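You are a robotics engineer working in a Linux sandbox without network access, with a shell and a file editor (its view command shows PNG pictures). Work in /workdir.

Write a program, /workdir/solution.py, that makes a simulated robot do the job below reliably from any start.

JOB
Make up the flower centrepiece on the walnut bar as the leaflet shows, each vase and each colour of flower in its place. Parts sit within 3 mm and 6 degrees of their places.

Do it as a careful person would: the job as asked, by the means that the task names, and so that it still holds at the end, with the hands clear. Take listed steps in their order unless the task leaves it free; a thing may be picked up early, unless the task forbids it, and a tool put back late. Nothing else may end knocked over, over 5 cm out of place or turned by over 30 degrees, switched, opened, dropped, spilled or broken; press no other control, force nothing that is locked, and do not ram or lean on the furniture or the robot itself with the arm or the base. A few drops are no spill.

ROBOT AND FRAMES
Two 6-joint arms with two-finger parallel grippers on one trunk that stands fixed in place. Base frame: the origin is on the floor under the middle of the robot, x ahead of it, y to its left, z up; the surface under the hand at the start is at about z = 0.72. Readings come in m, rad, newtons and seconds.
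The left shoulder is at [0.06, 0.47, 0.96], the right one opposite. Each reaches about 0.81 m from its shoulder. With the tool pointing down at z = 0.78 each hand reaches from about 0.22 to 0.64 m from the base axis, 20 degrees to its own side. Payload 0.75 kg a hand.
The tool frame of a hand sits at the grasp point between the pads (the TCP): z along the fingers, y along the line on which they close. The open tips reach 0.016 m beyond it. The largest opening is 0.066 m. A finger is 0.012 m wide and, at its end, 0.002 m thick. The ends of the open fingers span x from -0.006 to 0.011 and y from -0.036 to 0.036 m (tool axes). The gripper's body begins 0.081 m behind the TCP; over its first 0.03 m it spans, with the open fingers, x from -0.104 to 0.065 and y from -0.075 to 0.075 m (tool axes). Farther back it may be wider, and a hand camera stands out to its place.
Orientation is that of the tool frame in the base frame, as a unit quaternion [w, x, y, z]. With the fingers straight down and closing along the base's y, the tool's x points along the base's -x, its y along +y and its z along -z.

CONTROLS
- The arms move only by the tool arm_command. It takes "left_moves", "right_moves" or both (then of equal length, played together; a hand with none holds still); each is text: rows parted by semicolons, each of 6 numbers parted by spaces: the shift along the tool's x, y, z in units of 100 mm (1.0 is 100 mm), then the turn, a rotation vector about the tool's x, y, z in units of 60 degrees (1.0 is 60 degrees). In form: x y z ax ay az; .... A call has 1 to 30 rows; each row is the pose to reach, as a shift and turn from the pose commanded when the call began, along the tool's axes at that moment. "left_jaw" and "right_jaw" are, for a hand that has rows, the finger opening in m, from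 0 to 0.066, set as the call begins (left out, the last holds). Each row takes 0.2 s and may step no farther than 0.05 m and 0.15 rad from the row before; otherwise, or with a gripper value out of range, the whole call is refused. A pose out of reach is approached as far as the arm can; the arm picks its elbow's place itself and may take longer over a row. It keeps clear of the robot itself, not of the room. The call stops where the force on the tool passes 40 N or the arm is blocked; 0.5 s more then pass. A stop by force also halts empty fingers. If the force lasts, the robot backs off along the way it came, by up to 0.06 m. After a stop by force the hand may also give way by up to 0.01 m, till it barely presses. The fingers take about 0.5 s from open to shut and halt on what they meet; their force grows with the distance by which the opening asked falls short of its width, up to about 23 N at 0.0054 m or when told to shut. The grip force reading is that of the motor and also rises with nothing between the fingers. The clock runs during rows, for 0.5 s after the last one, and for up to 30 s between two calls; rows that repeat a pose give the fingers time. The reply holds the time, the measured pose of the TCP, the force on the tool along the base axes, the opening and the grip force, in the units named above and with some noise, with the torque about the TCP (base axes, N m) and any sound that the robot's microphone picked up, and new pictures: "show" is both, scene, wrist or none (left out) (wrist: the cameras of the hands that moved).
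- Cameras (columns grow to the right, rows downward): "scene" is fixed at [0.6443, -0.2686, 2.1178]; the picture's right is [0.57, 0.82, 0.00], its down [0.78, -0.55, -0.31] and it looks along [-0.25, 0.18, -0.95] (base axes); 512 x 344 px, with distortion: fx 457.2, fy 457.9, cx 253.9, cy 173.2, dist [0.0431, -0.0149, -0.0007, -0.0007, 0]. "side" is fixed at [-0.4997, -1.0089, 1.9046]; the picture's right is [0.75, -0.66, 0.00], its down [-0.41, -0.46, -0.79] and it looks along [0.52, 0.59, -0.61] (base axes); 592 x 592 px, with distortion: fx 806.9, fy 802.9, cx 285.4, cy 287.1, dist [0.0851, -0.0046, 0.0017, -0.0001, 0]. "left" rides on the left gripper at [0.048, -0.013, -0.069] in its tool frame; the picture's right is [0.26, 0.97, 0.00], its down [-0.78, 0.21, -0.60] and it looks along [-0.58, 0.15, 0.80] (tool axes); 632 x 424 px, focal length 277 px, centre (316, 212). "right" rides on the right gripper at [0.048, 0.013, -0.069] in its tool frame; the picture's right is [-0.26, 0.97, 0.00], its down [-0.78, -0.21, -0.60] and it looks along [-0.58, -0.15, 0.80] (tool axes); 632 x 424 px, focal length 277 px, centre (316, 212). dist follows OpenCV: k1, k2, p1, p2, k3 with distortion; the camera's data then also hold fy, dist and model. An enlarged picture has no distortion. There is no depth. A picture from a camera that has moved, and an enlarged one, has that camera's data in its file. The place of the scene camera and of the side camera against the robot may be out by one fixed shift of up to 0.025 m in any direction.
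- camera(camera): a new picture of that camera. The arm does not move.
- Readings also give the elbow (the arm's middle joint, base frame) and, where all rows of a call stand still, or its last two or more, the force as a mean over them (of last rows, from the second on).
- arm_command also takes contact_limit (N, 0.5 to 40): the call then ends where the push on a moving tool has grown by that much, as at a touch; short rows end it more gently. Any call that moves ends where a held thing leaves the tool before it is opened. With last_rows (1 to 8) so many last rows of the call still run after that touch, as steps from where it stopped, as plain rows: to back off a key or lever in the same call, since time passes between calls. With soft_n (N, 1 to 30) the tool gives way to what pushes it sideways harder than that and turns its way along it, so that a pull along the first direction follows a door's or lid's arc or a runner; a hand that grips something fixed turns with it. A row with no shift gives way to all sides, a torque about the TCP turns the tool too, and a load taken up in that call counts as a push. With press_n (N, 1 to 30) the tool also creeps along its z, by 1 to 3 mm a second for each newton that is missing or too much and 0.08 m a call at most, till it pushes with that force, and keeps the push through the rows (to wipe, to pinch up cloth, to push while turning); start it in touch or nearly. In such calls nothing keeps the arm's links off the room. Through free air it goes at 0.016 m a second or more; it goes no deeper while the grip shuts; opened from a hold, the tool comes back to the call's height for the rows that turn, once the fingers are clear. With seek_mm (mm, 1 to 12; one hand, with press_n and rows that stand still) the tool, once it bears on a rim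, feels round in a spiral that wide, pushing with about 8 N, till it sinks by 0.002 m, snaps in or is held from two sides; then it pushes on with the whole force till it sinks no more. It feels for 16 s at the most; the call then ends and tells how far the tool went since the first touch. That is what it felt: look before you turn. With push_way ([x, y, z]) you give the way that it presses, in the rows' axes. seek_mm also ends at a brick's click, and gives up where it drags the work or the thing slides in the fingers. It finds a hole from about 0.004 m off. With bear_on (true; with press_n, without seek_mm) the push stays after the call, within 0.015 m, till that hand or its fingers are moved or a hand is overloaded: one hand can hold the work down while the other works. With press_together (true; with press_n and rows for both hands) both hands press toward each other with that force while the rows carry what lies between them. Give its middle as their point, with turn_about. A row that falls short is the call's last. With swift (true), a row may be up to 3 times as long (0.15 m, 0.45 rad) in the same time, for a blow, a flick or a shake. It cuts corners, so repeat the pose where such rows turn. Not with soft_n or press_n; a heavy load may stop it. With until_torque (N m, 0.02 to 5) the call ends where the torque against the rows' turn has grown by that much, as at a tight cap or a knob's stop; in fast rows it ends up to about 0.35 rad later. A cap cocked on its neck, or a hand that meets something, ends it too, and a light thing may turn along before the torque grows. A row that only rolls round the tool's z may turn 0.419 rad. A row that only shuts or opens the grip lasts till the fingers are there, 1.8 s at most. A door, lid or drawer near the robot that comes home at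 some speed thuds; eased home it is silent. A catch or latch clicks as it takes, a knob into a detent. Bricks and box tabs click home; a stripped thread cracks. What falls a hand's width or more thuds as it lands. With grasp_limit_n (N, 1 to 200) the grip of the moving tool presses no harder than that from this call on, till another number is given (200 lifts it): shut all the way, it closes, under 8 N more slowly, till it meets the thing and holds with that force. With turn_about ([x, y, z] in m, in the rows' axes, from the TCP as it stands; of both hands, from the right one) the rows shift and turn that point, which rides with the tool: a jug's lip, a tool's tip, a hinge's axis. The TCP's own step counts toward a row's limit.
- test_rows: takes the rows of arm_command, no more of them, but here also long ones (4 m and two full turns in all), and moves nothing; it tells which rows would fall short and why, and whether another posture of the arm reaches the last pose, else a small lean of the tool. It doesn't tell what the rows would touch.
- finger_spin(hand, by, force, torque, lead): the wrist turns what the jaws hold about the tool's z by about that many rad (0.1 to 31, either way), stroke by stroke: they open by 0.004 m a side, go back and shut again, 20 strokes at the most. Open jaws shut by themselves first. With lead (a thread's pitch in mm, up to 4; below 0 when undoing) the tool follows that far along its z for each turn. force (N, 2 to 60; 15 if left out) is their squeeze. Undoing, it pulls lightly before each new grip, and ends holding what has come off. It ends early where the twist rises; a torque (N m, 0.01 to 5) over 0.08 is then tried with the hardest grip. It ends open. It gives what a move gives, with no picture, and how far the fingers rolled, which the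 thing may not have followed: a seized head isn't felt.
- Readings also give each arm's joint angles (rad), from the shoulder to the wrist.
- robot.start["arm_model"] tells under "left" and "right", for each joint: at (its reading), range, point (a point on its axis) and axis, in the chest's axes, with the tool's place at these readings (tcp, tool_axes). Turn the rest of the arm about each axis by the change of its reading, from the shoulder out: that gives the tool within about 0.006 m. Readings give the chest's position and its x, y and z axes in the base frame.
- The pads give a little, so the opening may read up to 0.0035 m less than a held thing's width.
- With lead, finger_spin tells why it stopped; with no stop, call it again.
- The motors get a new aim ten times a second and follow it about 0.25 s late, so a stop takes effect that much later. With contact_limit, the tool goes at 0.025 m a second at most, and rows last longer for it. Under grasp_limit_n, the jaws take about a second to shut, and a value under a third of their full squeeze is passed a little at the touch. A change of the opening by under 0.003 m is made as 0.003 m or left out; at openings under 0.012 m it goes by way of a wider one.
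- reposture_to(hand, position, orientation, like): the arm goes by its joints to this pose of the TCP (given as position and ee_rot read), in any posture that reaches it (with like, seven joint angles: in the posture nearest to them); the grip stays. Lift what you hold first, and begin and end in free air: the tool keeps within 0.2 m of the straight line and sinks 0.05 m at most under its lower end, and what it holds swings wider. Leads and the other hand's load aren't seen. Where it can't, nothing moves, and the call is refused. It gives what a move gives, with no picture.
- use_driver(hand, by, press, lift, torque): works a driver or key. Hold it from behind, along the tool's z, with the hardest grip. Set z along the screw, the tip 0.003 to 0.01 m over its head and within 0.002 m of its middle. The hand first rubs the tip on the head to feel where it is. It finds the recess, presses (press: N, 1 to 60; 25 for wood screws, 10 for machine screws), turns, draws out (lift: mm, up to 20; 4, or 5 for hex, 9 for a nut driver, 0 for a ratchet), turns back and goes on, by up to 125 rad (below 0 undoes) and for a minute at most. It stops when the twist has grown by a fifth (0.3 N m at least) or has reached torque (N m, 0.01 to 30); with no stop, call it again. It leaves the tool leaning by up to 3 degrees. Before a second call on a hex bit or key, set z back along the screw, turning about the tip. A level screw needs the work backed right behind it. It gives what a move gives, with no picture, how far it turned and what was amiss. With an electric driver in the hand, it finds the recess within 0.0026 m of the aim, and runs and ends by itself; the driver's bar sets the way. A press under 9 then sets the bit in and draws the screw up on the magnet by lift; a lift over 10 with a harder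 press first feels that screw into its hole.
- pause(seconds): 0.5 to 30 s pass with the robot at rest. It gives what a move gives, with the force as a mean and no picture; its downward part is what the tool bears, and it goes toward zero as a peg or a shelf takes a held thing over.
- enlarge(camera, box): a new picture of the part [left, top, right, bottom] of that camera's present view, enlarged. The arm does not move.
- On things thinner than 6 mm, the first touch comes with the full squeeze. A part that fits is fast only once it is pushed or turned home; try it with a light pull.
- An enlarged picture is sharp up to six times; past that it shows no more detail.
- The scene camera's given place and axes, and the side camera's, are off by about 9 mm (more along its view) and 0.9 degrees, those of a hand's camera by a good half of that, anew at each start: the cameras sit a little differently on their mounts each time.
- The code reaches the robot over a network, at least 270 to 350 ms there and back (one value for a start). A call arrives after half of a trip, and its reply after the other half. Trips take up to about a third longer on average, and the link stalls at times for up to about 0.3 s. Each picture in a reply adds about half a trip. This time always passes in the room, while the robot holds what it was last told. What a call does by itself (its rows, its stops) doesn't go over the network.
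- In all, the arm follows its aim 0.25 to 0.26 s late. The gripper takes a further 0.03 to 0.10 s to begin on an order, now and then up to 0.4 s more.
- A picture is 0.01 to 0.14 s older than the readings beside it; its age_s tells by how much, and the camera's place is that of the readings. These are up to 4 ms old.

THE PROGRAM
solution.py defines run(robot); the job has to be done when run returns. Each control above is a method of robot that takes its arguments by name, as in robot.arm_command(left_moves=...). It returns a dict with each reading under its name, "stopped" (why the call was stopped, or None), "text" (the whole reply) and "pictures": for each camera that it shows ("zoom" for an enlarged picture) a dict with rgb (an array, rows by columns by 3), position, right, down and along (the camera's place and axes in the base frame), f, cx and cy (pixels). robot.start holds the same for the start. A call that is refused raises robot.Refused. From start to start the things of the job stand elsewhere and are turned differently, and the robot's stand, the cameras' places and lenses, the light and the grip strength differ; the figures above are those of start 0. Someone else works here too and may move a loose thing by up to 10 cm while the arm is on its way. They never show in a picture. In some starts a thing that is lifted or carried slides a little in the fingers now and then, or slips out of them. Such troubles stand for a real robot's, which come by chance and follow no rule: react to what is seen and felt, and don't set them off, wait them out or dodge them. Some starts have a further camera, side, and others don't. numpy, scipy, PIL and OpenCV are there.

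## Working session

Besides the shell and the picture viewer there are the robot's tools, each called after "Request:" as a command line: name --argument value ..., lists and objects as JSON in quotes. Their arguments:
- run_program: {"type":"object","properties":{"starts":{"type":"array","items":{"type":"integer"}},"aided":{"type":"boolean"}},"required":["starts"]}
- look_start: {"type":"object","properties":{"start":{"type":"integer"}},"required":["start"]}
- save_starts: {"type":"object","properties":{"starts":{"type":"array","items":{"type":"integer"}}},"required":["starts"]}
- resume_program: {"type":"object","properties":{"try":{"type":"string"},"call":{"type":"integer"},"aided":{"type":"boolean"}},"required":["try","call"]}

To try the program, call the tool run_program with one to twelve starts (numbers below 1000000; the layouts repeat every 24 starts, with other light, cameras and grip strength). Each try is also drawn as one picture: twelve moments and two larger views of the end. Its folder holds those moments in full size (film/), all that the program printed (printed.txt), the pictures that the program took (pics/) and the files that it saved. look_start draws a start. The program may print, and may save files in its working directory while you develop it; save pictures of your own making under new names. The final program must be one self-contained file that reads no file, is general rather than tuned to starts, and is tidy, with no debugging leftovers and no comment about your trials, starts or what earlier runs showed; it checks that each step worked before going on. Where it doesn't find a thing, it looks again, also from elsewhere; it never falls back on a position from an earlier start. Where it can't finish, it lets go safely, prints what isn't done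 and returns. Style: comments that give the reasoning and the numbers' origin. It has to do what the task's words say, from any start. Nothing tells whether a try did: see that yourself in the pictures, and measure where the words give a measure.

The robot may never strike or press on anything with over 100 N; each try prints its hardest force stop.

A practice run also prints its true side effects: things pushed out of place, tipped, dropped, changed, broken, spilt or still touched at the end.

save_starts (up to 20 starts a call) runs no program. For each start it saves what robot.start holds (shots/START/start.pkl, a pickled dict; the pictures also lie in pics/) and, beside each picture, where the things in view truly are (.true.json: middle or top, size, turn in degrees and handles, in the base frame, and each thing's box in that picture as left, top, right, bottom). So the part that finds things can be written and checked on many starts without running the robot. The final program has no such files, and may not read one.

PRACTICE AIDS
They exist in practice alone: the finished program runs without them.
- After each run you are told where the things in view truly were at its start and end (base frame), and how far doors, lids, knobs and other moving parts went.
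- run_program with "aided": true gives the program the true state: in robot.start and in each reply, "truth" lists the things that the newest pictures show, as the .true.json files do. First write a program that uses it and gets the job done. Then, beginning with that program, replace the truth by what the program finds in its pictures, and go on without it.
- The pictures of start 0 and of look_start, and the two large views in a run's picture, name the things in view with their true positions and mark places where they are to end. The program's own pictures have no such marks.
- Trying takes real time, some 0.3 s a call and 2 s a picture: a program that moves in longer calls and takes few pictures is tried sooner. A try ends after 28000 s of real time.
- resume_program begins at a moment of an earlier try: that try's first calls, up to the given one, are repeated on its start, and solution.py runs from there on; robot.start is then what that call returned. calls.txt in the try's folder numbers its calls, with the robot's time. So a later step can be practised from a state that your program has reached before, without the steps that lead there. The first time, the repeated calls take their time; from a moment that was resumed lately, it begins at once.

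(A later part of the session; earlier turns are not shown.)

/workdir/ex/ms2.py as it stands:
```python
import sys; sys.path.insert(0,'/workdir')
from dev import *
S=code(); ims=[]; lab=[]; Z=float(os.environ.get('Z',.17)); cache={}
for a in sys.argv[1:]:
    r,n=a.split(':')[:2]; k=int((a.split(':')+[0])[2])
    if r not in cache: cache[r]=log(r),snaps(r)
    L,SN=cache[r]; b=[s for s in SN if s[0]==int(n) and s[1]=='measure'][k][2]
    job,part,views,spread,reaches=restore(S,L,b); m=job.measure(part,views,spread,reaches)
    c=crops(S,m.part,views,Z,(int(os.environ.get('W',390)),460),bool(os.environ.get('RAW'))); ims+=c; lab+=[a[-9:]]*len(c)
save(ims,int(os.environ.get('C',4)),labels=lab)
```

Request:
run_program --starts '[108,109,110,111,112,113,114,118,121,127]' --aided true

```text
start 108: the program ran to its end; ended at 2740 s after 1186 calls; force stops 0; side effects: none; picture: runs/033_start108/film.png
truly, at the start (base frame, m): walnut bar middle [0.502, -0.041, 0.735], turned -98.0 degrees; short bud vase middle [0.448, 0.365, 0.757], turned -94.0 degrees; chrysanthemum middle [0.32, -0.316, 0.795], turned -82.0 degrees; tall bud vase middle [0.402, 0.277, 0.772], turned -72.0 degrees; chrysanthemum middle [0.385, -0.366, 0.795], turned -82.0 degrees; short bud vase middle [0.336, 0.366, 0.757], turned -90.0 degrees; chrysanthemum middle [0.264, -0.324, 0.795], turned -82.0 degrees; tall bud vase middle [0.459, 0.267, 0.772], turned -73.0 degrees; chrysanthemum middle [0.272, -0.382, 0.795], turned -82.0 degrees; short bud vase middle [0.57, 0.239, 0.757], turned -108.0 degrees; chrysanthemum middle [0.441, -0.357, 0.795], turned -82.0 degrees; tall bud vase middle [0.513, 0.221, 0.772], turned -85.0 degrees; chrysanthemum middle [0.433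, -0.3, 0.795], turned -82.0 degrees; short bud vase middle [0.414, 0.204, 0.757], turned -109.0 degrees; chrysanthemum middle [0.328, -0.374, 0.795], turned -82.0 degrees; candle cup middle [0.285, 0.032, 0.737], turned -119.0 degrees
truly, at the end (base frame, m): walnut bar middle [0.502, -0.041, 0.735], turned -98.0 degrees; short bud vase middle [0.509, -0.2, 0.769], turned 122.0 degrees; chrysanthemum middle [0.546, 0.113, 0.811], turned 122.0 degrees; tall bud vase middle [0.53, -0.044, 0.784], turned -140.0 degrees; chrysanthemum middle [0.548, 0.058, 0.841], turned -11.0 degrees; short bud vase middle [0.523, -0.096, 0.769], turned 91.0 degrees; chrysanthemum middle [0.519, -0.094, 0.811], turned 10.0 degrees; tall bud vase middle [0.543, 0.059, 0.784], turned -22.0 degrees; chrysanthemum middle [0.52, -0.148, 0.841], turned -154.0 degrees; short bud vase middle [0.55, 0.11, 0.769], turned 166.0 degrees; chrysanthemum middle [0.532, 0.007, 0.811], turned -85.0 degrees; tall bud vase middle [0.516, -0.148, 0.784], turned 163.0 degrees; chrysanthemum middle [0.534, -0.044, 0.841], turned -17.0 degrees; short bud vase middle [0.536, 0.007, 0.769], turned -164.0 degrees; chrysanthemum middle [0.504, -0.198, 0.811], turned -157.0 degrees; candle cup middle [0.491, 0.064, 0.749], turned -17.0 degrees
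The centrepiece is made up.

start 109: the program ran to its end; ended at 2906 s after 1219 calls; force stops 0; side effects: none; picture: runs/033_start109/film.png
truly, at the start (base frame, m): walnut bar middle [0.48, -0.052, 0.735], turned -101.0 degrees; short bud vase middle [0.499, 0.363, 0.757], turned -68.0 degrees; chrysanthemum middle [0.366, -0.32, 0.795], turned -87.0 degrees; tall bud vase middle [0.379, 0.276, 0.772], turned -129.0 degrees; chrysanthemum middle [0.426, -0.374, 0.795], turned -87.0 degrees; short bud vase middle [0.326, 0.37, 0.757], turned -117.0 degrees; chrysanthemum middle [0.309, -0.323, 0.795], turned -87.0 degrees; tall bud vase middle [0.381, 0.223, 0.772], turned -128.0 degrees; chrysanthemum middle [0.312, -0.381, 0.795], turned -87.0 degrees; short bud vase middle [0.435, 0.324, 0.757], turned -106.0 degrees; chrysanthemum middle [0.483, -0.371, 0.795], turned -87.0 degrees; tall bud vase middle [0.539, 0.235, 0.772], turned -119.0 degrees; chrysanthemum middle [0.479, -0.313, 0.795], turned -87.0 degrees; short bud vase middle [0.435, 0.218, 0.757], turned -70.0 degrees; chrysanthemum middle [0.369, -0.377, 0.795], turned -87.0 degrees; candle cup middle [0.309, 0.035, 0.737], turned -88.0 degrees
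truly, at the end (base frame, m): walnut bar middle [0.48, -0.052, 0.735], turned -101.0 degrees; short bud vase middle [0.497, -0.109, 0.769], turned 35.0 degrees; chrysanthemum middle [0.533, 0.099, 0.811], turned 130.0 degrees; tall bud vase middle [0.507, -0.058, 0.784], turned 136.0 degrees; chrysanthemum middle [0.493, -0.161, 0.841], turned -75.0 degrees; short bud vase middle [0.478, -0.211, 0.769], turned 109.0 degrees; chrysanthemum middle [0.493, -0.107, 0.811], turned -26.0 degrees; tall bud vase middle [0.527, 0.045, 0.784], turned 96.0 degrees; chrysanthemum middle [0.531, 0.045, 0.841], turned -114.0 degrees; short bud vase middle [0.517, -0.007, 0.769], turned 168.0 degrees; chrysanthemum middle [0.512, -0.006, 0.811], turned 169.0 degrees; tall bud vase middle [0.488, -0.16, 0.784], turned 141.0 degrees; chrysanthemum middle [0.512, -0.058, 0.841], turned -18.0 degrees; short bud vase middle [0.536, 0.095, 0.769], turned -176.0 degrees; chrysanthemum middle [0.474, -0.212, 0.811], turned -158.0 degrees; candle cup middle [0.475, 0.054, 0.749], turned 29.0 degrees
The centrepiece is made up.

start 110: the program ran to its end; ended at 3072 s after 1291 calls; force stops 0; side effects: none; picture: runs/033_start110/film.png
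truly, at the start (base frame, m): walnut bar middle [0.484, -0.026, 0.735], turned -101.0 degrees; short bud vase middle [0.43, 0.377, 0.757], turned -78.0 degrees; chrysanthemum middle [0.331, -0.302, 0.795], turned -93.0 degrees; tall bud vase middle [0.524, 0.364, 0.772], turned -127.0 degrees; chrysanthemum middle [0.385, -0.363, 0.795], turned -93.0 degrees; short bud vase middle [0.376, 0.284, 0.757], turned -112.0 degrees; chrysanthemum middle [0.274, -0.299, 0.795], turned -93.0 degrees; tall bud vase middle [0.434, 0.264, 0.772], turned -87.0 degrees; chrysanthemum middle [0.271, -0.357, 0.795], turned -93.0 degrees; short bud vase middle [0.571, 0.288, 0.757], turned -67.0 degrees; chrysanthemum middle [0.442, -0.366, 0.795], turned -93.0 degrees; tall bud vase middle [0.535, 0.24, 0.772], turned -82.0 degrees; chrysanthemum middle [0.445, -0.308, 0.795], turned -93.0 degrees; short bud vase middle [0.38, 0.237, 0.757], turned -89.0 degrees; chrysanthemum middle [0.328, -0.36, 0.795], turned -93.0 degrees; candle cup middle [0.313, 0.057, 0.737], turned -84.0 degrees
truly, at the end (base frame, m): walnut bar middle [0.484, -0.025, 0.735], turned -101.0 degrees; short bud vase middle [0.501, -0.081, 0.769], turned -146.0 degrees; chrysanthemum middle [0.535, 0.125, 0.811], turned 119.0 degrees; tall bud vase middle [0.492, -0.133, 0.784], turned 123.0 degrees; chrysanthemum middle [0.535, 0.07, 0.841], turned -30.0 degrees; short bud vase middle [0.521, 0.02, 0.769], turned 175.0 degrees; chrysanthemum middle [0.497, -0.081, 0.811], turned 129.0 degrees; tall bud vase middle [0.511, -0.03, 0.784], turned -125.0 degrees; chrysanthemum middle [0.494, -0.138, 0.841], turned -143.0 degrees; short bud vase middle [0.483, -0.185, 0.769], turned -71.0 degrees; chrysanthemum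 middle [0.516, 0.021, 0.811], turned -92.0 degrees; tall bud vase middle [0.53, 0.072, 0.784], turned -68.0 degrees; chrysanthemum middle [0.516, -0.03, 0.841], turned -27.0 degrees; short bud vase middle [0.54, 0.123, 0.769], turned 115.0 degrees; chrysanthemum middle [0.479, -0.188, 0.811], turned -121.0 degrees; candle cup middle [0.478, 0.081, 0.749], turned 4.0 degrees
The centrepiece is made up.

start 111: the program ran to its end; ended at 3397 s after 1545 calls; force stops 0; side effects: none; picture: runs/033_start111/film.png
truly, at the start (base frame, m): walnut bar middle [0.506, 0.02, 0.735], turned -97.0 degrees; short bud vase middle [0.519, 0.371, 0.757], turned -61.0 degrees; chrysanthemum middle [0.473, -0.293, 0.795], turned -94.0 degrees; tall bud vase middle [0.614, 0.386, 0.772], turned -97.0 degrees; chrysanthemum middle [0.526, -0.355, 0.795], turned -94.0 degrees; short bud vase middle [0.463, 0.391, 0.757], turned -69.0 degrees; chrysanthemum middle [0.417, -0.289, 0.795], turned -94.0 degrees; tall bud vase middle [0.516, 0.323, 0.772], turned -102.0 degrees; chrysanthemum middle [0.412, -0.347, 0.795], turned -94.0 degrees; short bud vase middle [0.579, 0.263, 0.757], turned -60.0 degrees; chrysanthemum middle [0.583, -0.359, 0.795], turned -94.0 degrees; tall bud vase middle [0.467, 0.315, 0.772], turned -100.0 degrees; chrysanthemum middle [0.587, -0.301, 0.795], turned -94.0 degrees; short bud vase middle [0.472, 0.255, 0.757], turned -94.0 degrees; chrysanthemum middle [0.469, -0.351, 0.795], turned -94.0 degrees; candle cup middle [0.373, 0.098, 0.737], turned -100.0 degrees
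truly, at the end (base frame, m): walnut bar middle [0.506, 0.02, 0.735], turned -97.0 degrees; short bud vase middle [0.527, -0.034, 0.769], turned -128.0 degrees; chrysanthemum middle [0.509, -0.141, 0.811], turned 139.0 degrees; tall bud vase middle [0.534, 0.016, 0.784], turned -71.0 degrees; chrysanthemum middle [0.551, 0.12, 0.841], turned 8.0 degrees; short bud vase middle [0.514, -0.139, 0.769], turned 165.0 degrees; chrysanthemum middle [0.522, -0.032, 0.811], turned -39.0 degrees; tall bud vase middle [0.521, -0.087, 0.784], turned -75.0 degrees; chrysanthemum middle [0.538, 0.014, 0.841], turned -132.0 degrees; short bud vase middle [0.539, 0.069, 0.769], turned -83.0 degrees; chrysanthemum middle [0.535, 0.07, 0.811], turned -35.0 degrees; tall bud vase middle [0.546, 0.12, 0.784], turned -146.0 degrees; chrysanthemum middle [0.525, -0.086, 0.841], turned -35.0 degrees; short bud vase middle [0.552, 0.172, 0.769], turned -94.0 degrees; chrysanthemum middle [0.547, 0.173, 0.811], turned -54.0 degrees; candle cup middle [0.493, 0.126, 0.749], turned -48.0 degrees
The centrepiece is made up.

start 112: the program ran to its end; ended at 2907 s after 1345 calls; force stops 0; side effects: none; picture: runs/033_start112/film.png
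truly, at the start (base frame, m): walnut bar middle [0.481, -0.015, 0.735], turned -79.0 degrees; short bud vase middle [0.43, 0.34, 0.757], turned -77.0 degrees; chrysanthemum middle [0.377, -0.338, 0.795], turned -84.0 degrees; tall bud vase middle [0.603, 0.309, 0.772], turned -57.0 degrees; chrysanthemum middle [0.44, -0.39, 0.795], turned -84.0 degrees; short bud vase middle [0.361, 0.336, 0.757], turned -107.0 degrees; chrysanthemum middle [0.321, -0.344, 0.795], turned -84.0 degrees; tall bud vase middle [0.465, 0.266, 0.772], turned -76.0 degrees; chrysanthemum middle [0.327, -0.402, 0.795], turned -84.0 degrees; short bud vase middle [0.49, 0.328, 0.757], turned -70.0 degrees; chrysanthemum middle [0.497, -0.384, 0.795], turned -84.0 degrees; tall bud vase middle [0.418, 0.267, 0.772], turned -92.0 degrees; chrysanthemum middle [0.491, -0.326, 0.795], turned -84.0 degrees; short bud vase middle [0.393, 0.211, 0.757], turned -99.0 degrees; chrysanthemum middle [0.383, -0.396, 0.795], turned -84.0 degrees; candle cup middle [0.301, 0.051, 0.737], turned -75.0 degrees
truly, at the end (base frame, m): walnut bar middle [0.481, -0.015, 0.735], turned -79.0 degrees; short bud vase middle [0.519, -0.06, 0.769], turned 116.0 degrees; chrysanthemum middle [0.474, 0.147, 0.811], turned -158.0 degrees; tall bud vase middle [0.508, -0.009, 0.784], turned 6.0 degrees; chrysanthemum middle [0.534, -0.111, 0.841], turned -60.0 degrees; short bud vase middle [0.539, -0.162, 0.769], turned 153.0 degrees; chrysanthemum middle [0.494, 0.039, 0.811], turned 12.0 degrees; tall bud vase middle [0.488, 0.093, 0.784], turned 54.0 degrees; chrysanthemum middle [0.492, 0.093, 0.841], turned -101.0 degrees; short bud vase middle [0.478, 0.144, 0.769], turned -137.0 degrees; chrysanthemum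 middle [0.514, -0.061, 0.811], turned 9.0 degrees; tall bud vase middle [0.529, -0.112, 0.784], turned -169.0 degrees; chrysanthemum middle [0.513, -0.007, 0.841], turned -2.0 degrees; short bud vase middle [0.498, 0.041, 0.769], turned -145.0 degrees; chrysanthemum middle [0.536, -0.165, 0.811], turned -3.0 degrees; candle cup middle [0.437, 0.081, 0.749], turned 3.0 degrees
The centrepiece is made up.

start 113: the program ran to its end; ended at 2716 s after 1158 calls; force stops 0; side effects: none; picture: runs/033_start113/film.png
truly, at the start (base frame, m): walnut bar middle [0.509, -0.049, 0.735], turned -86.0 degrees; short bud vase middle [0.372, 0.226, 0.757], turned -91.0 degrees; chrysanthemum middle [0.451, -0.335, 0.795], turned -123.0 degrees; tall bud vase middle [0.533, 0.389, 0.772], turned -87.0 degrees; chrysanthemum middle [0.467, -0.415, 0.795], turned -123.0 degrees; short bud vase middle [0.402, 0.373, 0.757], turned -112.0 degrees; chrysanthemum middle [0.404, -0.304, 0.795], turned -123.0 degrees; tall bud vase middle [0.438, 0.25, 0.772], turned -91.0 degrees; chrysanthemum middle [0.372, -0.352, 0.795], turned -123.0 degrees; short bud vase middle [0.455, 0.3, 0.757], turned -96.0 degrees; chrysanthemum middle [0.515, -0.446, 0.795], turned -123.0 degrees; tall bud vase middle [0.555, 0.233, 0.772], turned -87.0 degrees; chrysanthemum middle [0.547, -0.398, 0.795], turned -123.0 degrees; short bud vase middle [0.491, 0.234, 0.757], turned -75.0 degrees; chrysanthemum middle [0.419, -0.384, 0.795], turned -123.0 degrees; candle cup middle [0.379, 0.0, 0.737], turned -65.0 degrees
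truly, at the end (base frame, m): walnut bar middle [0.509, -0.049, 0.735], turned -86.0 degrees; short bud vase middle [0.532, 0.006, 0.769], turned -158.0 degrees; chrysanthemum middle [0.545, -0.206, 0.811], turned 148.0 degrees; tall bud vase middle [0.544, -0.15, 0.784], turned 119.0 degrees; chrysanthemum middle [0.549, -0.149, 0.841], turned -79.0 degrees; short bud vase middle [0.524, 0.109, 0.769], turned -102.0 degrees; chrysanthemum middle [0.528, 0.006, 0.811], turned -52.0 degrees; tall bud vase middle [0.537, -0.046, 0.784], turned 159.0 degrees; chrysanthemum middle [0.532, 0.061, 0.841], turned -69.0 degrees; short bud vase middle [0.549, -0.203, 0.769], turned -97.0 degrees; chrysanthemum middle [0.536, -0.097, 0.811], turned -41.0 degrees; tall bud vase middle [0.528, 0.058, 0.784], turned -77.0 degrees; chrysanthemum middle [0.541, -0.046, 0.841], turned -16.0 degrees; short bud vase middle [0.54, -0.099, 0.769], turned -139.0 degrees; chrysanthemum middle [0.52, 0.112, 0.811], turned -44.0 degrees; candle cup middle [0.491, -0.154, 0.749], turned -87.0 degrees
The centrepiece is made up.

start 114: the program ran to its end; ended at 3001 s after 1304 calls; force stops 0; side effects: none; picture: runs/033_start114/film.png
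truly, at the start (base frame, m): walnut bar middle [0.476, -0.046, 0.735], turned -76.0 degrees; short bud vase middle [0.508, 0.379, 0.757], turned -72.0 degrees; chrysanthemum middle [0.421, -0.323, 0.795], turned -84.0 degrees; tall bud vase middle [0.561, 0.347, 0.772], turned -107.0 degrees; chrysanthemum middle [0.483, -0.375, 0.795], turned -84.0 degrees; short bud vase middle [0.257, 0.334, 0.757], turned -77.0 degrees; chrysanthemum middle [0.364, -0.329, 0.795], turned -84.0 degrees; tall bud vase middle [0.58, 0.226, 0.772], turned -84.0 degrees; chrysanthemum middle [0.37, -0.386, 0.795], turned -84.0 degrees; short bud vase middle [0.475, 0.268, 0.757], turned -63.0 degrees; chrysanthemum middle [0.54, -0.369, 0.795], turned -84.0 degrees; tall bud vase middle [0.409, 0.26, 0.772], turned -63.0 degrees; chrysanthemum middle [0.534, -0.311, 0.795], turned -84.0 degrees; short bud vase middle [0.473, 0.216, 0.757], turned -120.0 degrees; chrysanthemum middle [0.427, -0.38, 0.795], turned -84.0 degrees; candle cup middle [0.268, 0.028, 0.737], turned -99.0 degrees
truly, at the end (base frame, m): walnut bar middle [0.476, -0.046, 0.735], turned -76.0 degrees; short bud vase middle [0.464, 0.112, 0.769], turned -160.0 degrees; chrysanthemum middle [0.46, 0.114, 0.811], turned 159.0 degrees; tall bud vase middle [0.503, -0.039, 0.784], turned -87.0 degrees; chrysanthemum middle [0.533, -0.139, 0.841], turned -59.0 degrees; short bud vase middle [0.541, -0.191, 0.769], turned 42.0 degrees; chrysanthemum middle [0.486, 0.009, 0.811], turned 11.0 degrees; tall bud vase middle [0.477, 0.062, 0.784], turned -111.0 degrees; chrysanthemum middle [0.48, 0.065, 0.841], turned -120.0 degrees; short bud vase middle [0.516, -0.09, 0.769], turned -165.0 degrees; chrysanthemum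 middle [0.512, -0.093, 0.811], turned -159.0 degrees; tall bud vase middle [0.529, -0.14, 0.784], turned -143.0 degrees; chrysanthemum middle [0.507, -0.037, 0.841], turned -8.0 degrees; short bud vase middle [0.49, 0.011, 0.769], turned 30.0 degrees; chrysanthemum middle [0.538, -0.194, 0.811], turned -8.0 degrees; candle cup middle [0.477, -0.153, 0.749], turned -143.0 degrees
The centrepiece is made up.

start 118: the program ran to its end; ended at 3295 s after 1495 calls; force stops 0; side effects: none; picture: runs/033_start118/film.png
truly, at the start (base frame, m): walnut bar middle [0.635, -0.1, 0.735], turned -101.0 degrees; short bud vase middle [0.517, 0.203, 0.757], turned -127.0 degrees; chrysanthemum middle [0.555, -0.41, 0.795], turned -66.0 degrees; tall bud vase middle [0.74, 0.279, 0.772], turned -78.0 degrees; chrysanthemum middle [0.631, -0.44, 0.795], turned -66.0 degrees; short bud vase middle [0.517, 0.289, 0.757], turned -71.0 degrees; chrysanthemum middle [0.503, -0.434, 0.795], turned -66.0 degrees; tall bud vase middle [0.573, 0.214, 0.772], turned -72.0 degrees; chrysanthemum middle [0.526, -0.487, 0.795], turned -66.0 degrees; short bud vase middle [0.66, 0.271, 0.757], turned -70.0 degrees; chrysanthemum middle [0.683, -0.417, 0.795], turned -66.0 degrees; tall bud vase middle [0.644, 0.135, 0.772], turned -85.0 degrees; chrysanthemum middle [0.659, -0.364, 0.795], turned -66.0 degrees; short bud vase middle [0.699, 0.159, 0.757], turned -98.0 degrees; chrysanthemum middle [0.579, -0.463, 0.795], turned -66.0 degrees; candle cup middle [0.425, -0.033, 0.737], turned -60.0 degrees
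truly, at the end (base frame, m): walnut bar middle [0.592, -0.091, 0.735], turned -97.0 degrees; short bud vase middle [0.639, 0.061, 0.769], turned 159.0 degrees; chrysanthemum middle [0.635, 0.063, 0.811], turned 158.0 degrees; tall bud vase middle [0.607, -0.198, 0.784], turned 175.0 degrees; chrysanthemum middle [0.612, -0.199, 0.841], turned -91.0 degrees; short bud vase middle [0.626, -0.043, 0.769], turned -171.0 degrees; chrysanthemum middle [0.609, -0.143, 0.811], turned 7.0 degrees; tall bud vase middle [0.632, 0.009, 0.784], turned 12.0 degrees; chrysanthemum middle [0.625, -0.093, 0.841], turned -137.0 degrees; short bud vase middle [0.614, -0.146, 0.769], turned -150.0 degrees; chrysanthemum middle [0.622, -0.041, 0.811], turned -113.0 degrees; tall bud vase middle [0.621, -0.095, 0.784], turned -124.0 degrees; chrysanthemum middle [0.637, 0.008, 0.841], turned -6.0 degrees; short bud vase middle [0.601, -0.249, 0.769], turned -138.0 degrees; chrysanthemum middle [0.596, -0.251, 0.811], turned -20.0 degrees; candle cup middle [0.58, 0.015, 0.749], turned -52.0 degrees
The centrepiece is made up.

start 121: the program ran to its end; ended at 4221 s after 1761 calls; force stops 0; side effects: none; picture: runs/033_start121/film.png
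truly, at the start (base frame, m): walnut bar middle [0.604, -0.077, 0.735], turned -95.0 degrees; short bud vase middle [0.705, 0.286, 0.757], turned -113.0 degrees; chrysanthemum middle [0.527, -0.386, 0.795], turned -99.0 degrees; tall bud vase middle [0.625, 0.332, 0.772], turned -66.0 degrees; chrysanthemum middle [0.574, -0.452, 0.795], turned -99.0 degrees; short bud vase middle [0.507, 0.335, 0.757], turned -85.0 degrees; chrysanthemum middle [0.471, -0.377, 0.795], turned -99.0 degrees; tall bud vase middle [0.605, 0.205, 0.772], turned -82.0 degrees; chrysanthemum middle [0.462, -0.434, 0.795], turned -99.0 degrees; short bud vase middle [0.557, 0.262, 0.757], turned -70.0 degrees; chrysanthemum middle [0.63, -0.461, 0.795], turned -99.0 degrees; tall bud vase middle [0.756, 0.194, 0.772], turned -118.0 degrees; chrysanthemum middle [0.64, -0.404, 0.795], turned -99.0 degrees; short bud vase middle [0.651, 0.148, 0.757], turned -101.0 degrees; chrysanthemum middle [0.518, -0.443, 0.795], turned -99.0 degrees; candle cup middle [0.48, -0.007, 0.737], turned -72.0 degrees
truly, at the end (base frame, m): walnut bar middle [0.604, -0.077, 0.735], turned -95.0 degrees; short bud vase middle [0.627, -0.131, 0.769], turned 76.0 degrees; chrysanthemum middle [0.614, -0.238, 0.811], turned 153.0 degrees; tall bud vase middle [0.631, -0.079, 0.784], turned -175.0 degrees; chrysanthemum middle [0.628, -0.183, 0.841], turned -72.0 degrees; short bud vase middle [0.636, -0.028, 0.769], turned 179.0 degrees; chrysanthemum middle [0.631, -0.028, 0.811], turned -2.0 degrees; tall bud vase middle [0.641, 0.024, 0.784], turned -123.0 degrees; chrysanthemum middle [0.636, -0.077, 0.841], turned -120.0 degrees; short bud vase middle [0.645, 0.076, 0.769], turned -106.0 degrees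; chrysanthemum middle [0.623, -0.13, 0.811], turned -47.0 degrees; tall bud vase middle [0.623, -0.183, 0.784], turned 76.0 degrees; chrysanthemum middle [0.645, 0.023, 0.841], turned -7.0 degrees; short bud vase middle [0.618, -0.235, 0.769], turned -179.0 degrees; chrysanthemum middle [0.641, 0.073, 0.811], turned 14.0 degrees; candle cup middle [0.579, -0.074, 0.749], turned -126.0 degrees
The centrepiece is made up.

start 127: the program ran to its end; ended at 3685 s after 1608 calls; force stops 0; side effects: none; picture: runs/033_start127/film.png
truly, at the start (base frame, m): walnut bar middle [0.585, -0.029, 0.735], turned -101.0 degrees; short bud vase middle [0.668, 0.313, 0.757], turned -114.0 degrees; chrysanthemum middle [0.507, -0.327, 0.795], turned -119.0 degrees; tall bud vase middle [0.747, 0.308, 0.772], turned -116.0 degrees; chrysanthemum middle [0.529, -0.405, 0.795], turned -119.0 degrees; short bud vase middle [0.553, 0.38, 0.757], turned -107.0 degrees; chrysanthemum middle [0.457, -0.299, 0.795], turned -119.0 degrees; tall bud vase middle [0.53, 0.272, 0.772], turned -88.0 degrees; chrysanthemum middle [0.429, -0.35, 0.795], turned -119.0 degrees; short bud vase middle [0.634, 0.244, 0.757], turned -94.0 degrees; chrysanthemum middle [0.579, -0.432, 0.795], turned -119.0 degrees; tall bud vase middle [0.632, 0.197, 0.772], turned -113.0 degrees; chrysanthemum middle [0.607, -0.381, 0.795], turned -119.0 degrees; short bud vase middle [0.5, 0.205, 0.757], turned -84.0 degrees; chrysanthemum middle [0.479, -0.378, 0.795], turned -119.0 degrees; candle cup middle [0.426, 0.015, 0.737], turned -84.0 degrees
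truly, at the end (base frame, m): walnut bar middle [0.585, -0.029, 0.735], turned -101.0 degrees; short bud vase middle [0.622, 0.018, 0.769], turned -94.0 degrees; chrysanthemum middle [0.579, -0.19, 0.811], turned 148.0 degrees; tall bud vase middle [0.593, -0.136, 0.784], turned 155.0 degrees; chrysanthemum middle [0.636, 0.067, 0.841], turned -125.0 degrees; short bud vase middle [0.642, 0.12, 0.769], turned 146.0 degrees; chrysanthemum middle [0.598, -0.083, 0.811], turned -67.0 degrees; tall bud vase middle [0.632, 0.069, 0.784], turned -36.0 degrees; chrysanthemum middle [0.597, -0.136, 0.841], turned -11.0 degrees; short bud vase middle [0.583, -0.188, 0.769], turned -141.0 degrees; chrysanthemum middle [0.618, 0.02, 0.811], turned 23.0 degrees; tall bud vase middle [0.613, -0.034, 0.784], turned -163.0 degrees; chrysanthemum middle [0.617, -0.032, 0.841], turned -10.0 degrees; short bud vase middle [0.603, -0.085, 0.769], turned 156.0 degrees; chrysanthemum middle [0.641, 0.124, 0.811], turned -64.0 degrees; candle cup middle [0.58, 0.079, 0.749], turned -20.0 degrees
The centrepiece is made up.
```

```bash
cd /workdir; python3 ex/sum.py 033 1100 2>&1 | sed 's/([-0-9. ]*@[0-9]*)//g' | cut -c1-900; grep -l "NB EXC\|NB bar by hand" runs/033*/notes.txt
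```

```text
start108 ta1 ta3 > ta5 R@238 sh0 R@282 sh2 > R@357 sh4 > sh6 R@479 cu7 cu8 cu9 te7 te8 > te9  fl3 2.3d H fl1 2.6d fl5 3.1d H fl0 3.5d fl6 4.2d H fl2 3.7d fl4 2.8d <inspect@1106> 3.3d 2.6d 3.6d 2.2d 2.8d 3.7d 4.2d 
   TRUTH 16 ch0:6/3 ch1:4/3 ch2:5/4 ch3:4/2 ch4:4/3 ch5:5/3 ch6:4/4 | 2740s sim, 2504 real
start109 ta1 R@155 ta3 > ta5 sh0 R@309 sh2x2@340 > sh4 > sh6 cu7 R@572 cu8 cu9 te7 {fingers did not close on the tealight @689} te8 te9 fl3 2.7d fl1 2.8d {right arm stopped: stopped in row 8 (right hand): the held@883} <lost flower [ 0.434 -0.368  0.763] 0.0000@883> fl5 2.4d H R@968 fl0 3.9d fl6 2.3d fl2 2.8d fl4 2.3d <inspect@1139>  4.2d 2.3d 2.9d 2.8d 2.1d 3.3d 2.9d 
   TRUTH 16 ch0:5/4 ch1:4/3 ch2:5/3 ch3:5/3 ch4:5/2 ch5:6/3 ch6:4/3 | 2905s sim, 2654 real
start110 ta1 ta3 > ta5 R@248 R@254 sh0 R@302 > R@340 sh2 R@387 sh4 > sh6 cu7 cu8 {right arm stopped: stopped in row 5 (right hand): the held@579} <lost cup [ 0.347 -0.069  0.773] 0.0000@579> cu9 te7 te8 > {fingers did not close on the tealight @756} te9 R@813 fl3 4.6d R@833 <reseat 3 ('right', 0.126, 40) -4.0000@833> 4.6d fl3 2.8d H R@906 fl1 2.5d fl5 4.2d H fl0 4.0d fl6 2.7d H fl2 3.2d fl4 3.3d <inspect@1210> 4.3d 2.7d 3.6d 3.7d 3.2d 4.5d 3.3d 
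   TRUTH 16 ch0:7/4 ch1:4/3 ch2:5/3 ch3:5/3 ch4:5/3 ch5:6/4 ch6:5/3 | 3071s sim, 2682 real
start111 ta1 R@177 ta3 > ta5 sh0 R@345 sh2 sh4 > sh6 cu7 cu8 cu9 te7 te8 te9x3@752 fl3 8.6d  R@810 <reseat 3 ('left', 0.126, 40) -12.0000@810> 8.5d  fl3 3.3d H fl1 8.4d  R@897 <reseat 1 ('left', 0.126, 30) -8.0000@897> 8.5d  fl1 4.4d fl5 2.5d H fl0 4.6d R@1038 <reseat 0 ('left', 0.126, 30) -32.0000@1038> 4.6d fl0 3.4d fl6 4.9d R@1102 <reseat 6 ('right', 0.126, 30) 20.0000@1102> 4.8d fl6 4.0d H fl2 3.1d fl4 3.6d <inspect@1245> 3.4d 4.8d 2.8d 6.9d  6.8d  3.8d 2.7d 4.0d <reseat 3 ('left', 0.126, 40) -12.0000@1329> 6.6d  fl3 1.9d <inspect@1357> 3.5d 4.8d 3.3d 1.7d 3.9d 3.0d 4.2d <reseat 3 ('left', 0.126, 40) -12.0000@1441> 1.8d fl3 2.4d <inspect@1465> 3.5d 5.2d 3.4d 2.3d 4.0d 3.1d 4.2d 
   TRUTH 16 ch0:6/3 ch1:5/5 ch2:5/3 ch3:5/3 ch4:6/4 ch5:4/3 ch6:6/4 | 3396s sim, 2894 real
start112 ta1 {left arm stopped: stopped in row 5 (left hand): the held t@132} <lost tall [0.608 0.304 0.808] 0.0000@132> ta3 > ta5 sh0 sh2 > R@395 sh4 > R@474 sh6 cu7 {fingers did not close on the cup @554} cu8 cu9 te7x2@712 te8 te9 fl3 2.5d fl1 3.8d fl5 3.2d H fl0 6.3d  R@1021 <reseat 0 ('left', 0.126, 40) -8.0000@1021> 6.4d  fl0 2.7d fl6 4.7d R@1092 <reseat 6 ('right', 0.126, 30) 44.0000@1092> 4.7d fl6 1.8d fl2 4.1d fl4 3.3d <inspect@1256> 2.8d 4.3d 4.4d 2.7d 3.4d 3.8d 1.9d 
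   TRUTH 16 ch0:6/3 ch1:3/4 ch2:5/4 ch3:5/3 ch4:4/3 ch5:6/4 ch6:3/2 | 2906s sim, 2537 real
start113 ta1 ta3 > ta5 sh0 R@291 sh2 > R@365 sh4 > sh6 {cup is not where it was @463} cu7 cu8 cu9 te7  te8 > te9 fl3 3.1d fl1 3.7d fl5 2.4d H fl0 3.6d fl6 3.6d fl2 3.7d fl4 4.9d R@1046 <reseat 4 ('right', 0.126, 80) 4.0000@1046> 4.8d fl4 2.3d <inspect@1070> 3.6d 3.6d 3.6d 3.8d 4.0d  1.9d 3.2d 3.6d 
   TRUTH 16 ch0:7/4 ch1:5/4 ch2:5/4 ch3:4/3 ch4:5/2 ch5:5/2 ch6:4/4 | 2716s sim, 2408 real
start114 ta1 ta3 > R@229 ta5 sh0 R@316 > R@355 sh2 > R@429 sh4 > sh6 cu7 cu8 {cup is not where it was @609} cu9 te7 te8 > {right arm stopped: stopped in row 21 (right hand): the hel@783} <lost tealight [ 0.363 -0.096  0.79 ] 0.0000@783> te9 fl3 4.2d fl1 2.1d fl5 2.7d H fl0 3.5d fl6 2.7d fl2 3.9d fl4 0.6d  R@1183 <reseat 4 ('right', 0.126, 80) 12.0000@1183> 2.7d fl4 4.4d <inspect@1217> 3.8d 2.1d 4.9d  4.2d 4.8d 4.3d 4.1d 2.9d 
   TRUTH 16 ch0:6/4 ch1:4/2 ch2:5/4 ch3:4/4 ch4:5/5 ch5:5/3 ch6:4/3 | 3000s sim, 2799 real
start118 <pull right 0.0420 0.0101 [ 0.8  1.3 -0.1]@82> <pulled [-42.4   9.7  71. ]@92> R@114 ta1 > R@203 ta3 > ta5 R@320 R@339 sh0x2@376 > R@449 sh2 > R@541 sh4 R@600 > sh6 {cup is not where it was @664} cu7 cu8 cu9 te7x3@876 te8 te9 R@1008 fl3 4.9d R@1031 <reseat 3 ('right', 0.126, 50) 4.0000@1031> 4.8d fl3 3.5d fl1 1.8d fl5 4.7d R@1152 <reseat 5 ('right', 0.126, 30) -4.0000@1152> 4.7d fl5 2.8d H fl0 2.9d fl6 2.9d fl2 3.9d fl4 4.7d R@1385 <reseat 4 ('right', 0.126, 72) -8.0000@1385> 4.6d fl4 4.0d <inspect@1409> 2.8d 1.8d 4.0d 3.7d 3.9d 3.0d 3.0d 
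   TRUTH 16 ch0:5/3 ch1:5/2 ch2:5/3 ch3:5/4 ch4:5/4 ch5:5/3 ch6:5/3 | 3294s sim, 2859 real
start121 {fingers did not close on the tall @91} ta1 > {fingers did not close on the tall @175} {fingers did not close on the tall @193} R@217 R@243 ta3 R@277 > R@324 ta5 sh0 > R@442 > R@485 > R@528 > R@573 > R@617 > R@661 sh2 > R@739 sh4 > sh6 cu7 cu8 {right arm stopped: stopped in row 21 (right hand): the hel@935} <lost cup [ 0.5   -0.195  0.79 ] 0.0000@935> cu9 te7 > te8 > te9x2@1154 R@1181 fl3 2.7d fl1 2.5d fl5 7.8d  R@1299 <reseat 5 ('right', 0.126, 30) -4.0000@1299> 7.9d  fl5 3.0d H fl0 1.4d fl6 3.4d fl2 3.9d fl4 2.9d <inspect@1560>  8.6d  2.7d 3.3d 2.6d 2.8d 3.7d 3.7d <reseat 0 ('left', 0.126, 40) -32.0000@1647> 8.4d  fl0 1.5d <inspect@1680> 1.3d 2.9d 3.5d 2.5d 3.0d 4.1d 4.1d 
   TRUTH 16 ch0:5/2 ch1:4/3 ch2:5/4 ch3:5/3 ch4:5/3 ch5:5/3 ch6:5/4 | 4220s sim, 3581 real
start127 ta1 ta3 > ta5 R@260 sh0 R@307 sh2 > R@384 sh4 > sh6 cu7 cu8 cu9 te7x2@641 te8 > te9 fl3 6.2d  R@806 <reseat 3 ('right', 0.126, 62) 16.0000@806> 6.2d  fl3 3.1d H {left arm stopped: stopped in row 13 (left hand): the held @877} <lost flower [0.421 0.043 0.857] 0.0000@877> <hunt flower red@891> <stray flower [ 0.44  -0.176  0.787] [ 0.01  0.   -1.  ] 0.9492@896> H fl1 5.7d  R@966 <reseat 1 ('left', 0.126, 62) -12.0000@966> 5.4d fl1 4.1d fl5 8.7d  R@1030 <reseat 5 ('right', 0.126, 40) -8.0000@1030> 8.6d  fl5 8.2d  R@1116 <reseat 5 ('right', 0.126, 40) -8.0000@1116> 8.3d  fl5 3.0d H fl0 3.0d fl6 4.0d H R@1311 fl2 2.9d fl4 3.5d <inspect@1378> 3.2d 5.2d 5.2d 2.7d 3.4d 3.5d 3.3d 4.0d <reseat 1 ('left', 0.126, 50) -24.0000@1478> 5.3d fl1 5.2d R@1499 <reseat 1 ('left', 0.126, 50) -20.0000@1499> 5.2d fl1 3.0d <inspect@1522> 3.3d 3.1d 3.1d 3.6d 3.7d 2.9d 4.1d 
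   TRUTH 16 ch0:5/3 ch1:4/3 ch
```

```bash
cd /workdir && awk -F'[][ ]' '$2>=395 && $2<=700' runs/033_start121/notes.txt | grep -v "way \|watch \|align\|find_bar\|survey" | cut -c1-150 | head -130
```

```text
[395 1003s] measure short [[123, 134]] [ 1.4 -1.4 -0.7 -0.4  0.1] 0.92 0.002
[395 1003s] locate [ 1.4 -0.4 -0.7] 0.9179
[395 1003s] take short ('left', 0.062, 15) -24.0000 1.0936
[397 1009s] measure short [[126, 134]] [ 0.6 -0.3 -0.5  0.6 -2.7] 0.94 0.005
[397 1009s] locate [-0.4  0.8 -0.5] 0.9403
[401 1016s] shut [-0.8 -0.2 -0.1] 0.0250
[402 1018s] === plan short None 2 held 0.1419 direct 0.0000 relay 0.1419
[408 1036s] measure short [[79, 87], [68, 82]] [ 0.2 -0.   1.  -6.7 -6.8] 0.87 0.003
[410 1040s] stood [-1.3  0.2 -0.3] [ 0.2 -0.6]
[425 1058s] === plan short None 2 free 0.1419 direct 0.1419 relay 0.0000
[427 1077s] measure short [[130, 134]] [ 0.1  2.8 -0.3  1.   0.4] 0.97 0.002
[427 1077s] locate [ 1.1  2.8 -0.3] 0.9701
[427 1077s] take short ('right', 0.066, 68) 88.0000 0.9521
[429 1084s] measure short [[67, 81]] [-0.8 -8.   0.9  7.1  0.2] 0.83 0.021
[429 1084s] locate [-0.1  4.   0.9] 0.8272
[434 1092s] shut [-0.3 -0.1 -0.2] 0.0238
[435 1094s] === plan short None 2 held 0.1419 direct 0.1471 relay 0.0000
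[442 1117s] measure short [[42, 60], [23, 73]] [-2.8 -0.7  2.4 -8.4 -2.8] 0.47 0.008
[442 1117s] measure short [[40, 58], [31, 66]] [ -0.   -0.1   1.   12.  -18. ] 0.57 0.007
[442 1117s] measure short [[46, 57], [50, 60]] [  0.1  -0.2  -0.   15.9 -12.2] 0.82 0.008
[442 1117s] measure short [[45, 57], [44, 60]] [  0.2  -0.1   0.   -7.9 -10.7] 0.76 0.007
[442 1117s] REPLAN
[442 1117s] === plan short None 2 held 0.1457 direct 0.0000 relay 0.1457
[450 1152s] measure short [[45, 56], [72, 79]] [ 0.1 -0.  -0.7 -8.2 11.2] 0.87 0.004
[452 1157s] stood [1.6 1.8 0.9] [-0.4 -0.3]
[469 1182s] === plan short None 2 free 0.1457 direct 0.1457 relay 0.0000
[471 1200s] measure short [[131, 134]] [-0.5  1.2 -0.4  0.8  0.5] 0.98 0.002
[471 1200s] locate [ 0.5  2.2 -0.4] 0.9776
[471 1200s] take short ('right', 0.066, 68) 88.0000 0.9460
[473 1207s] measure short [[67, 82]] [-0.1 -6.3  0.5  9.3 -0.4] 0.82 0.024
[473 1207s] locate [-0.4  3.7  0.5] 0.8171
[477 1214s] shut [-0.2 -0.4 -0.3] 0.0241
[478 1216s] === plan short None 2 held 0.1457 direct 0.1432 relay 0.0000
[485 1239s] measure short [[44, 61], [21, 72]] [ -2.   -0.1   2.2  -8.  -18.4] 0.45 0.008
[485 1239s] measure short [[49, 58], [31, 66]] [-0.8  0.5  2.  -7.1  1.3] 0.61 0.008
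[485 1239s] measure short [[52, 59], [53, 65]] [ -0.8  -0.2   0.5 -14.9 -20.6] 0.85 0.007
[485 1239s] measure short [[52, 59], [53, 65]] [ -0.8  -0.2   0.5 -14.9 -20.6] 0.85 0.007
[485 1239s] REPLAN
[485 1239s] === plan short None 2 held 0.1478 direct 0.0000 relay 0.1478
[493 1274s] measure short [[39, 56], [76, 83]] [  0.1  -0.7  -0.6   9.1 -31.3] 0.83 0.005
[495 1279s] stood [2.  1.5 1.3] [-0.3  0. ]
[512 1303s] === plan short None 2 free 0.1478 direct 0.1478 relay 0.0000
[514 1321s] measure short [[131, 134]] [-0.   2.  -0.4  0.8  0.5] 0.98 0.002
[514 1321s] locate [ 1.   3.  -0.4] 0.9776
[514 1321s] take short ('right', 0.066, 68) 88.0000 0.9455
[516 1328s] measure short [[68, 82]] [-0.8 -7.3  0.9  8.8 -1.1] 0.83 0.022
[516 1328s] locate [-0.1  3.8  1. ] 0.8293
[520 1336s] shut [ 0.7 -0.8  0.7] 0.0236
[521 1337s] === plan short None 2 held 0.1478 direct 0.1151 relay 0.0000
[528 1361s] measure short [[33, 62], [37, 75]] [-0.3  0.8  2.9 57.5 -6. ] 0.51 0.006
[528 1361s] measure short [[39, 56], [27, 68]] [ -1.3   0.5  -0.1 -65.7  10.7] 0.53 0.007
[528 1361s] measure short [[32, 63], [20, 51]] [ -0.    0.5   0.6  42.7 -11.9] 0.46 0.009
[528 1361s] measure short [[20, 62], [17, 51]] [  0.4  -0.8   0.2  50.1 -53.8] 0.33 0.009
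[528 1361s] REPLAN
[528 1361s] === plan short None 2 held 0.1496 direct 0.0000 relay 0.1496
[536 1396s] measure short [[50, 58], [67, 90]] [  0.5   0.    0.7  -0.1 -31.3] 0.79 0.004
[540 1403s] stood [0.9 0.7 1.2] [-0.2 -0.4]
[556 1425s] === plan short None 2 free 0.1496 direct 0.1496 relay 0.0000
[558 1443s] measure short [[128, 134]] [-0.2  1.8 -0.4  1.   0.4] 0.96 0.002
[558 1443s] locate [ 0.7  2.7 -0.4] 0.9552
[558 1443s] take short ('right', 0.066, 68) 88.0000 0.9501
[560 1450s] measure short [[71, 84]] [-0.7 -1.9  0.9  6.   7.2] 0.85 0.021
[560 1450s] locate [0.1 2.8 0.9] 0.8452
[565 1458s] shut [ 0.1 -0.2 -1.2] 0.0243
[566 1460s] === plan short None 2 held 0.1496 direct 0.1733 relay 0.0000
[573 1483s] measure short [[46, 61], [20, 73]] [-2.8 -0.1  1.7 -8.9 -8.4] 0.43 0.007
[573 1483s] measure short [[49, 58], [39, 69]] [  0.4  -0.5   1.3 -12.3 -24.2] 0.69 0.008
[573 1483s] measure short [[50, 59], [49, 65]] [ -0.4   0.1   0.3 -38.5 -12.6] 0.80 0.007
[573 1483s] measure short [[50, 57], [48, 65]] [  0.5  -0.7   0.4 -49.1  -1.5] 0.80 0.007
[573 1483s] REPLAN
[573 1483s] === plan short None 2 held 0.1500 direct 0.0000 relay 0.1500
[581 1517s] measure short [[48, 57], [72, 81]] [  0.6  -0.7  -0.9 -20.2 -45.2] 0.87 0.004
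[583 1522s] stood [2.3 2.7 1.4] [-0.2  0. ]
[600 1546s] === plan short None 2 free 0.1500 direct 0.1500 relay 0.0000
[602 1564s] measure short [[128, 134]] [-0.2  1.5 -0.3  1.   0.5] 0.96 0.002
[602 1564s] locate [ 0.8  2.5 -0.3] 0.9552
[602 1564s] take short ('right', 0.066, 68) 88.0000 0.9452
[604 1571s] measure short [[66, 82]] [-0.9 -8.8  0.8  4.4 18.2] 0.80 0.024
[604 1571s] locate [-0.   4.5  0.8] 0.8049
[609 1579s] shut [0.  0.6 1.1] 0.0228
[610 1581s] === plan short None 2 held 0.1500 direct 0.1132 relay 0.0000
[617 1605s] measure short [[33, 59], [20, 76]] [-2.1  0.4  2.4 30.7  8.4] 0.39 0.007
[617 1605s] measure short [[39, 56], [32, 70]] [  0.3  -0.6   0.9  12.3 -24.5] 0.56 0.007
[617 1605s] measure short [[41, 55], [44, 64]] [ 0.3  0.6  1.3 -9.3 -4.6] 0.71 0.006
[617 1605s] measure short [[53, 63], [41, 64]] [  1.3  -0.5   1.4  29.7 -28.7] 0.74 0.006
[617 1605s] REPLAN
[617 1605s] === plan short None 2 held 0.1483 direct 0.0000 relay 0.1483
[625 1641s] measure short [[44, 57], [75, 83]] [ 0.7  0.4 -0.1 14.5  9.5] 0.85 0.004
[628 1647s] stood [2.8 0.3 1.6] [ 0.  -0.2]
[645 1671s] === plan short None 2 free 0.1483 direct 0.1483 relay 0.0000
[647 1689s] measure short [[129, 134]] [ 0.3  2.2 -0.3  1.   0.4] 0.96 0.002
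[647 1689s] locate [ 0.3  2.2 -0.3] 0.9627
[647 1689s] take short ('right', 0.066, 68) 88.0000 0.9463
[649 1696s] measure short [[77, 84]] [-0.  -4.9  0.9  7.5  1.3] 0.92 0.021
[649 1696s] locate [-0.3  3.   1. ] 0.9167
[653 1703s] shut [ 0.5 -1.1  1. ] 0.0241
[654 1705s] === plan short None 2 held 0.1483 direct 0.1160 relay 0.0000
[661 1728s] measure short [[53, 61], [20, 70]] [ -2.4   0.3   1.6 -16.5 -19.6] 0.44 0.007
[661 1728s] measure short [[47, 59], [31, 65]] [  0.   -0.    1.5  20.8 -25.6] 0.62 0.008
[661 1728s] measure short [[40, 69], [11, 41]] [ 0.3  0.5 -1.   5.5 -8.6] 0.46 0.010
[661 1728s] measure short [[26, 80], [17, 42]] [-0.1  0.2 -0.2 -6.9 -3.5] 0.35 0.008
[661 1728s] REPLAN
[661 1728s] === plan short None 2 held 0.1491 direct 0.0826 relay 0.1491
[667 1747s] measure short [[53, 56], [34, 71]] [ -0.7  -0.3   0.6 -17.7  -5.4] 0.62 0.007
[667 1747s] measure short [[53, 56], [32, 71]] [-0.2 -0.1  0.6  5.1 -3.3] 0.59 0.007
[667 1747s] measure short [[53, 56], [32, 71]] [-0.2 -0.1  0.6  5.1 -3.3] 0.59 0.007
[667 1747s] measure short [[53, 56], [32, 71]] [-0.2 -0.1  0.6  5.1 -3.3] 0.59 0.007
[667 1747s] insert short 2 right 0.1100 [ 0.79  1.1   0.9  -1.51  0.49  1.64]
[671 1757s] measure short [[40, 55], [50, 71]] [ -1.1  -0.1  -0.3 -63.5  -2.1] 0.71 0.006
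[671 1757s] measure short [[40, 55], [47, 68]] [ -0.1  -0.1  -0.2 -31.6  -1.4] 0.71 0.006
[671 1757s] measure short [[41, 55], [46, 68]] [ -0.2   0.2   0.1 -19.1  12.6] 0.71 0.006
[671 1757s] measure short [[40, 55], [46, 66]] [ 0.8  0.2  0.1 12.4 13. ] 0.71 0.005
[673 1766s] home [-2.7  0.3  5.8] [ 6.6 -0.4]
[674 1770s] slid [ 2.1 -0.1 -5.7] [ 6.3 -0.5]
[675 1773s] upright [ 2.3 -0.3 -7.8] [-0.6 -0.1]
[678 1776s] measure short [[37, 52], [32, 46]] [-1.4 -0.4 -0.6 19.7 21.5] 0.70 0.007
[678 1776s] measure short [[32, 53], [32, 46]] [ -0.6   0.5  -0.7 -14.2   3.9] 0.65 0.008
[678 1776s] measure short [[38, 53], [28, 45]] [  0.5   0.2   0.9 -25.7   7.7] 0.67 0.007
[678 1776s] measure short [[38, 53], [28, 45]] [  0.5   0.2   0.9 -25.7   7.7] 0.67 0.007
[678 1776s] seen [-0.1  0.4 -8.2] [ 1. -0.]
[678 1776s] inserted short 2 0
[683 1788s] measure short [[48, 63], [53, 70]] [ 0.2 -0.2 -0.6  5.2 -5.2] 0.76 0.007
[683 1788s] END short 2 [ 0.   0.  -0.6] [0.3 0.3] 0.7594
[691 1806s] === plan short None 4 free 0.5811 direct 0.0000 relay 0.5811
[693 1822s] measure short [[124, 134]] [ 2.9  0.9 -1.  -0.1  0.9] 0.93 0.002
[693 1822s] locate [ 2.9  0.8 -1. ] 0.9254
[693 1822s] take short ('left', 0.062, 45) 4.0000 0.8491
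[695 1826s] measure short [[115, 122]] [ 0.4 -0.2 -0.1 -5.   5.5] 0.94 0.010
[695 1826s] locate [ 1.6 -0.4 -0.1] 0.9426
[699 1834s] shut [-1.5 -0.3  0.5] 0.0240
```

```bash
cd /workdir && awk -F'[][ ]' '$2>=75 && $2<=260' runs/033_start121/notes.txt | grep  "take\|shut\|SETB\|locate\|REPL\|plan" | cut -c1-150 | head -60
```

```text
[81 216s] === plan tall None 1 free 0.5697 direct 0.5697 relay 0.0000
[83 233s] locate [ 0.7 -0.1 -0.1] 0.9207
[83 233s] take tall ('left', 0.088, 65) 12.0000 0.9125
[85 239s] locate [14.6  6.8  0.2] 0.8315
[89 246s] shut [-0.7 -2.   0. ] 0.0203
[91 251s] SETBACK the fingers did not close on the tall 
[98 259s] === plan tall None 1 free 0.5553 direct 0.5553 relay 0.0000
[100 271s] locate [ 0.2 -0.3 -0.1] 0.8720
[100 271s] take tall ('left', 0.088, 75) 16.0000 0.8067
[102 278s] locate [0.9 1.1 0.1] 0.8533
[108 288s] shut [-3.3 -2.  -0.6] 0.0244
[109 289s] === plan tall None 1 held 0.5553 direct 0.5620 relay 0.0000
[138 350s] === plan tall None 3 free 0.7299 direct 0.0000 relay 0.7299
[140 365s] locate [-0.2 -0.4 -0.1] 0.9390
[140 365s] take tall ('left', 0.088, 15) -12.0000 1.0987
[142 369s] locate [ 0.3 -0.   0.1] 0.8902
[146 376s] shut [-0.3  0.2  0. ] 0.0253
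[147 378s] === plan tall None 3 held 0.7299 direct 0.0000 relay 0.7299
[164 418s] === plan tall None 3 free 0.7299 direct 0.7299 relay 0.0000
[166 432s] locate [ 2.3  3.9 -0.3] 0.8537
[166 432s] take tall ('right', 0.088, 65) 88.0000 1.0204
[168 438s] locate [1.2 5.6 0.4] 0.7802
[173 447s] shut [ 0.3 -0.4  1.1] 0.0215
[175 451s] SETBACK the fingers did not close on the tall 
[182 461s] === plan tall None 3 free 0.7263 direct 0.7263 relay 0.0000
[184 474s] locate [2.3 1.1 0.5] 0.8293
[184 474s] take tall ('right', 0.088, 55) 8.0000 1.0329
[186 480s] locate [14.4  2.   0. ] 0.7699
[191 489s] shut [ 0.3  0.3 -0.6] 0.0203
[193 494s] SETBACK the fingers did not close on the tall 
[201 502s] === plan tall None 3 free 0.7117 direct 0.7117 relay 0.0000
[203 516s] locate [ 2.2  3.2 -0.6] 0.8476
[203 516s] take tall ('right', 0.088, 45) 88.0000 1.0446
[205 522s] locate [0.2 4.7 0.4] 0.7778
[210 530s] shut [-2.3 -1.  -1.5] 0.0228
[211 532s] === plan tall None 3 held 0.7117 direct 0.7147 relay 0.0000
[217 550s] REPLAN
[217 550s] === plan tall None 3 held 0.7136 direct 0.6790 relay 0.0000
[243 597s] REPLAN
[243 597s] === plan tall None 3 held 0.7125 direct 0.6882 relay 0.0000
```

```bash
cd /workdir && Z=0.16 python3 ex/ms2.py 033_start121:83 033_start121:85 033_start121:166 033_start121:168 033_start121:184 033_start121:186 033_start121:427 033_start121:429
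```

```text
[0 0s] measure tall [[151, 164]] [ 0.6 -0.1 -0.1 -0.5  0.5] 0.92 0.002
[0 0s] measure tall [[74, 89]] [0.9 0.1 0.2 5.7 6.6] 0.83 0.020
[0 0s] measure tall [[140, 164]] [ 0.4  2.9 -0.3  1.4 -0. ] 0.85 0.002
[0 0s] measure tall [[71, 91]] [  0.   -5.    0.4 -22.3   9.1] 0.78 0.022
[0 0s] measure tall [[136, 164]] [ 0.3 -0.   0.5  0.7 -1.6] 0.83 0.002
[0 0s] measure tall [[87, 113]] [ 0.5 -0.   0.   1.2 -0.2] 0.77 0.020
[0 0s] measure short [[130, 134]] [ 0.1  2.8 -0.3  1.   0.4] 0.97 0.002
[0 0s] measure short [[67, 81]] [-0.8 -8.   0.9  7.1  0.2] 0.83 0.021
```

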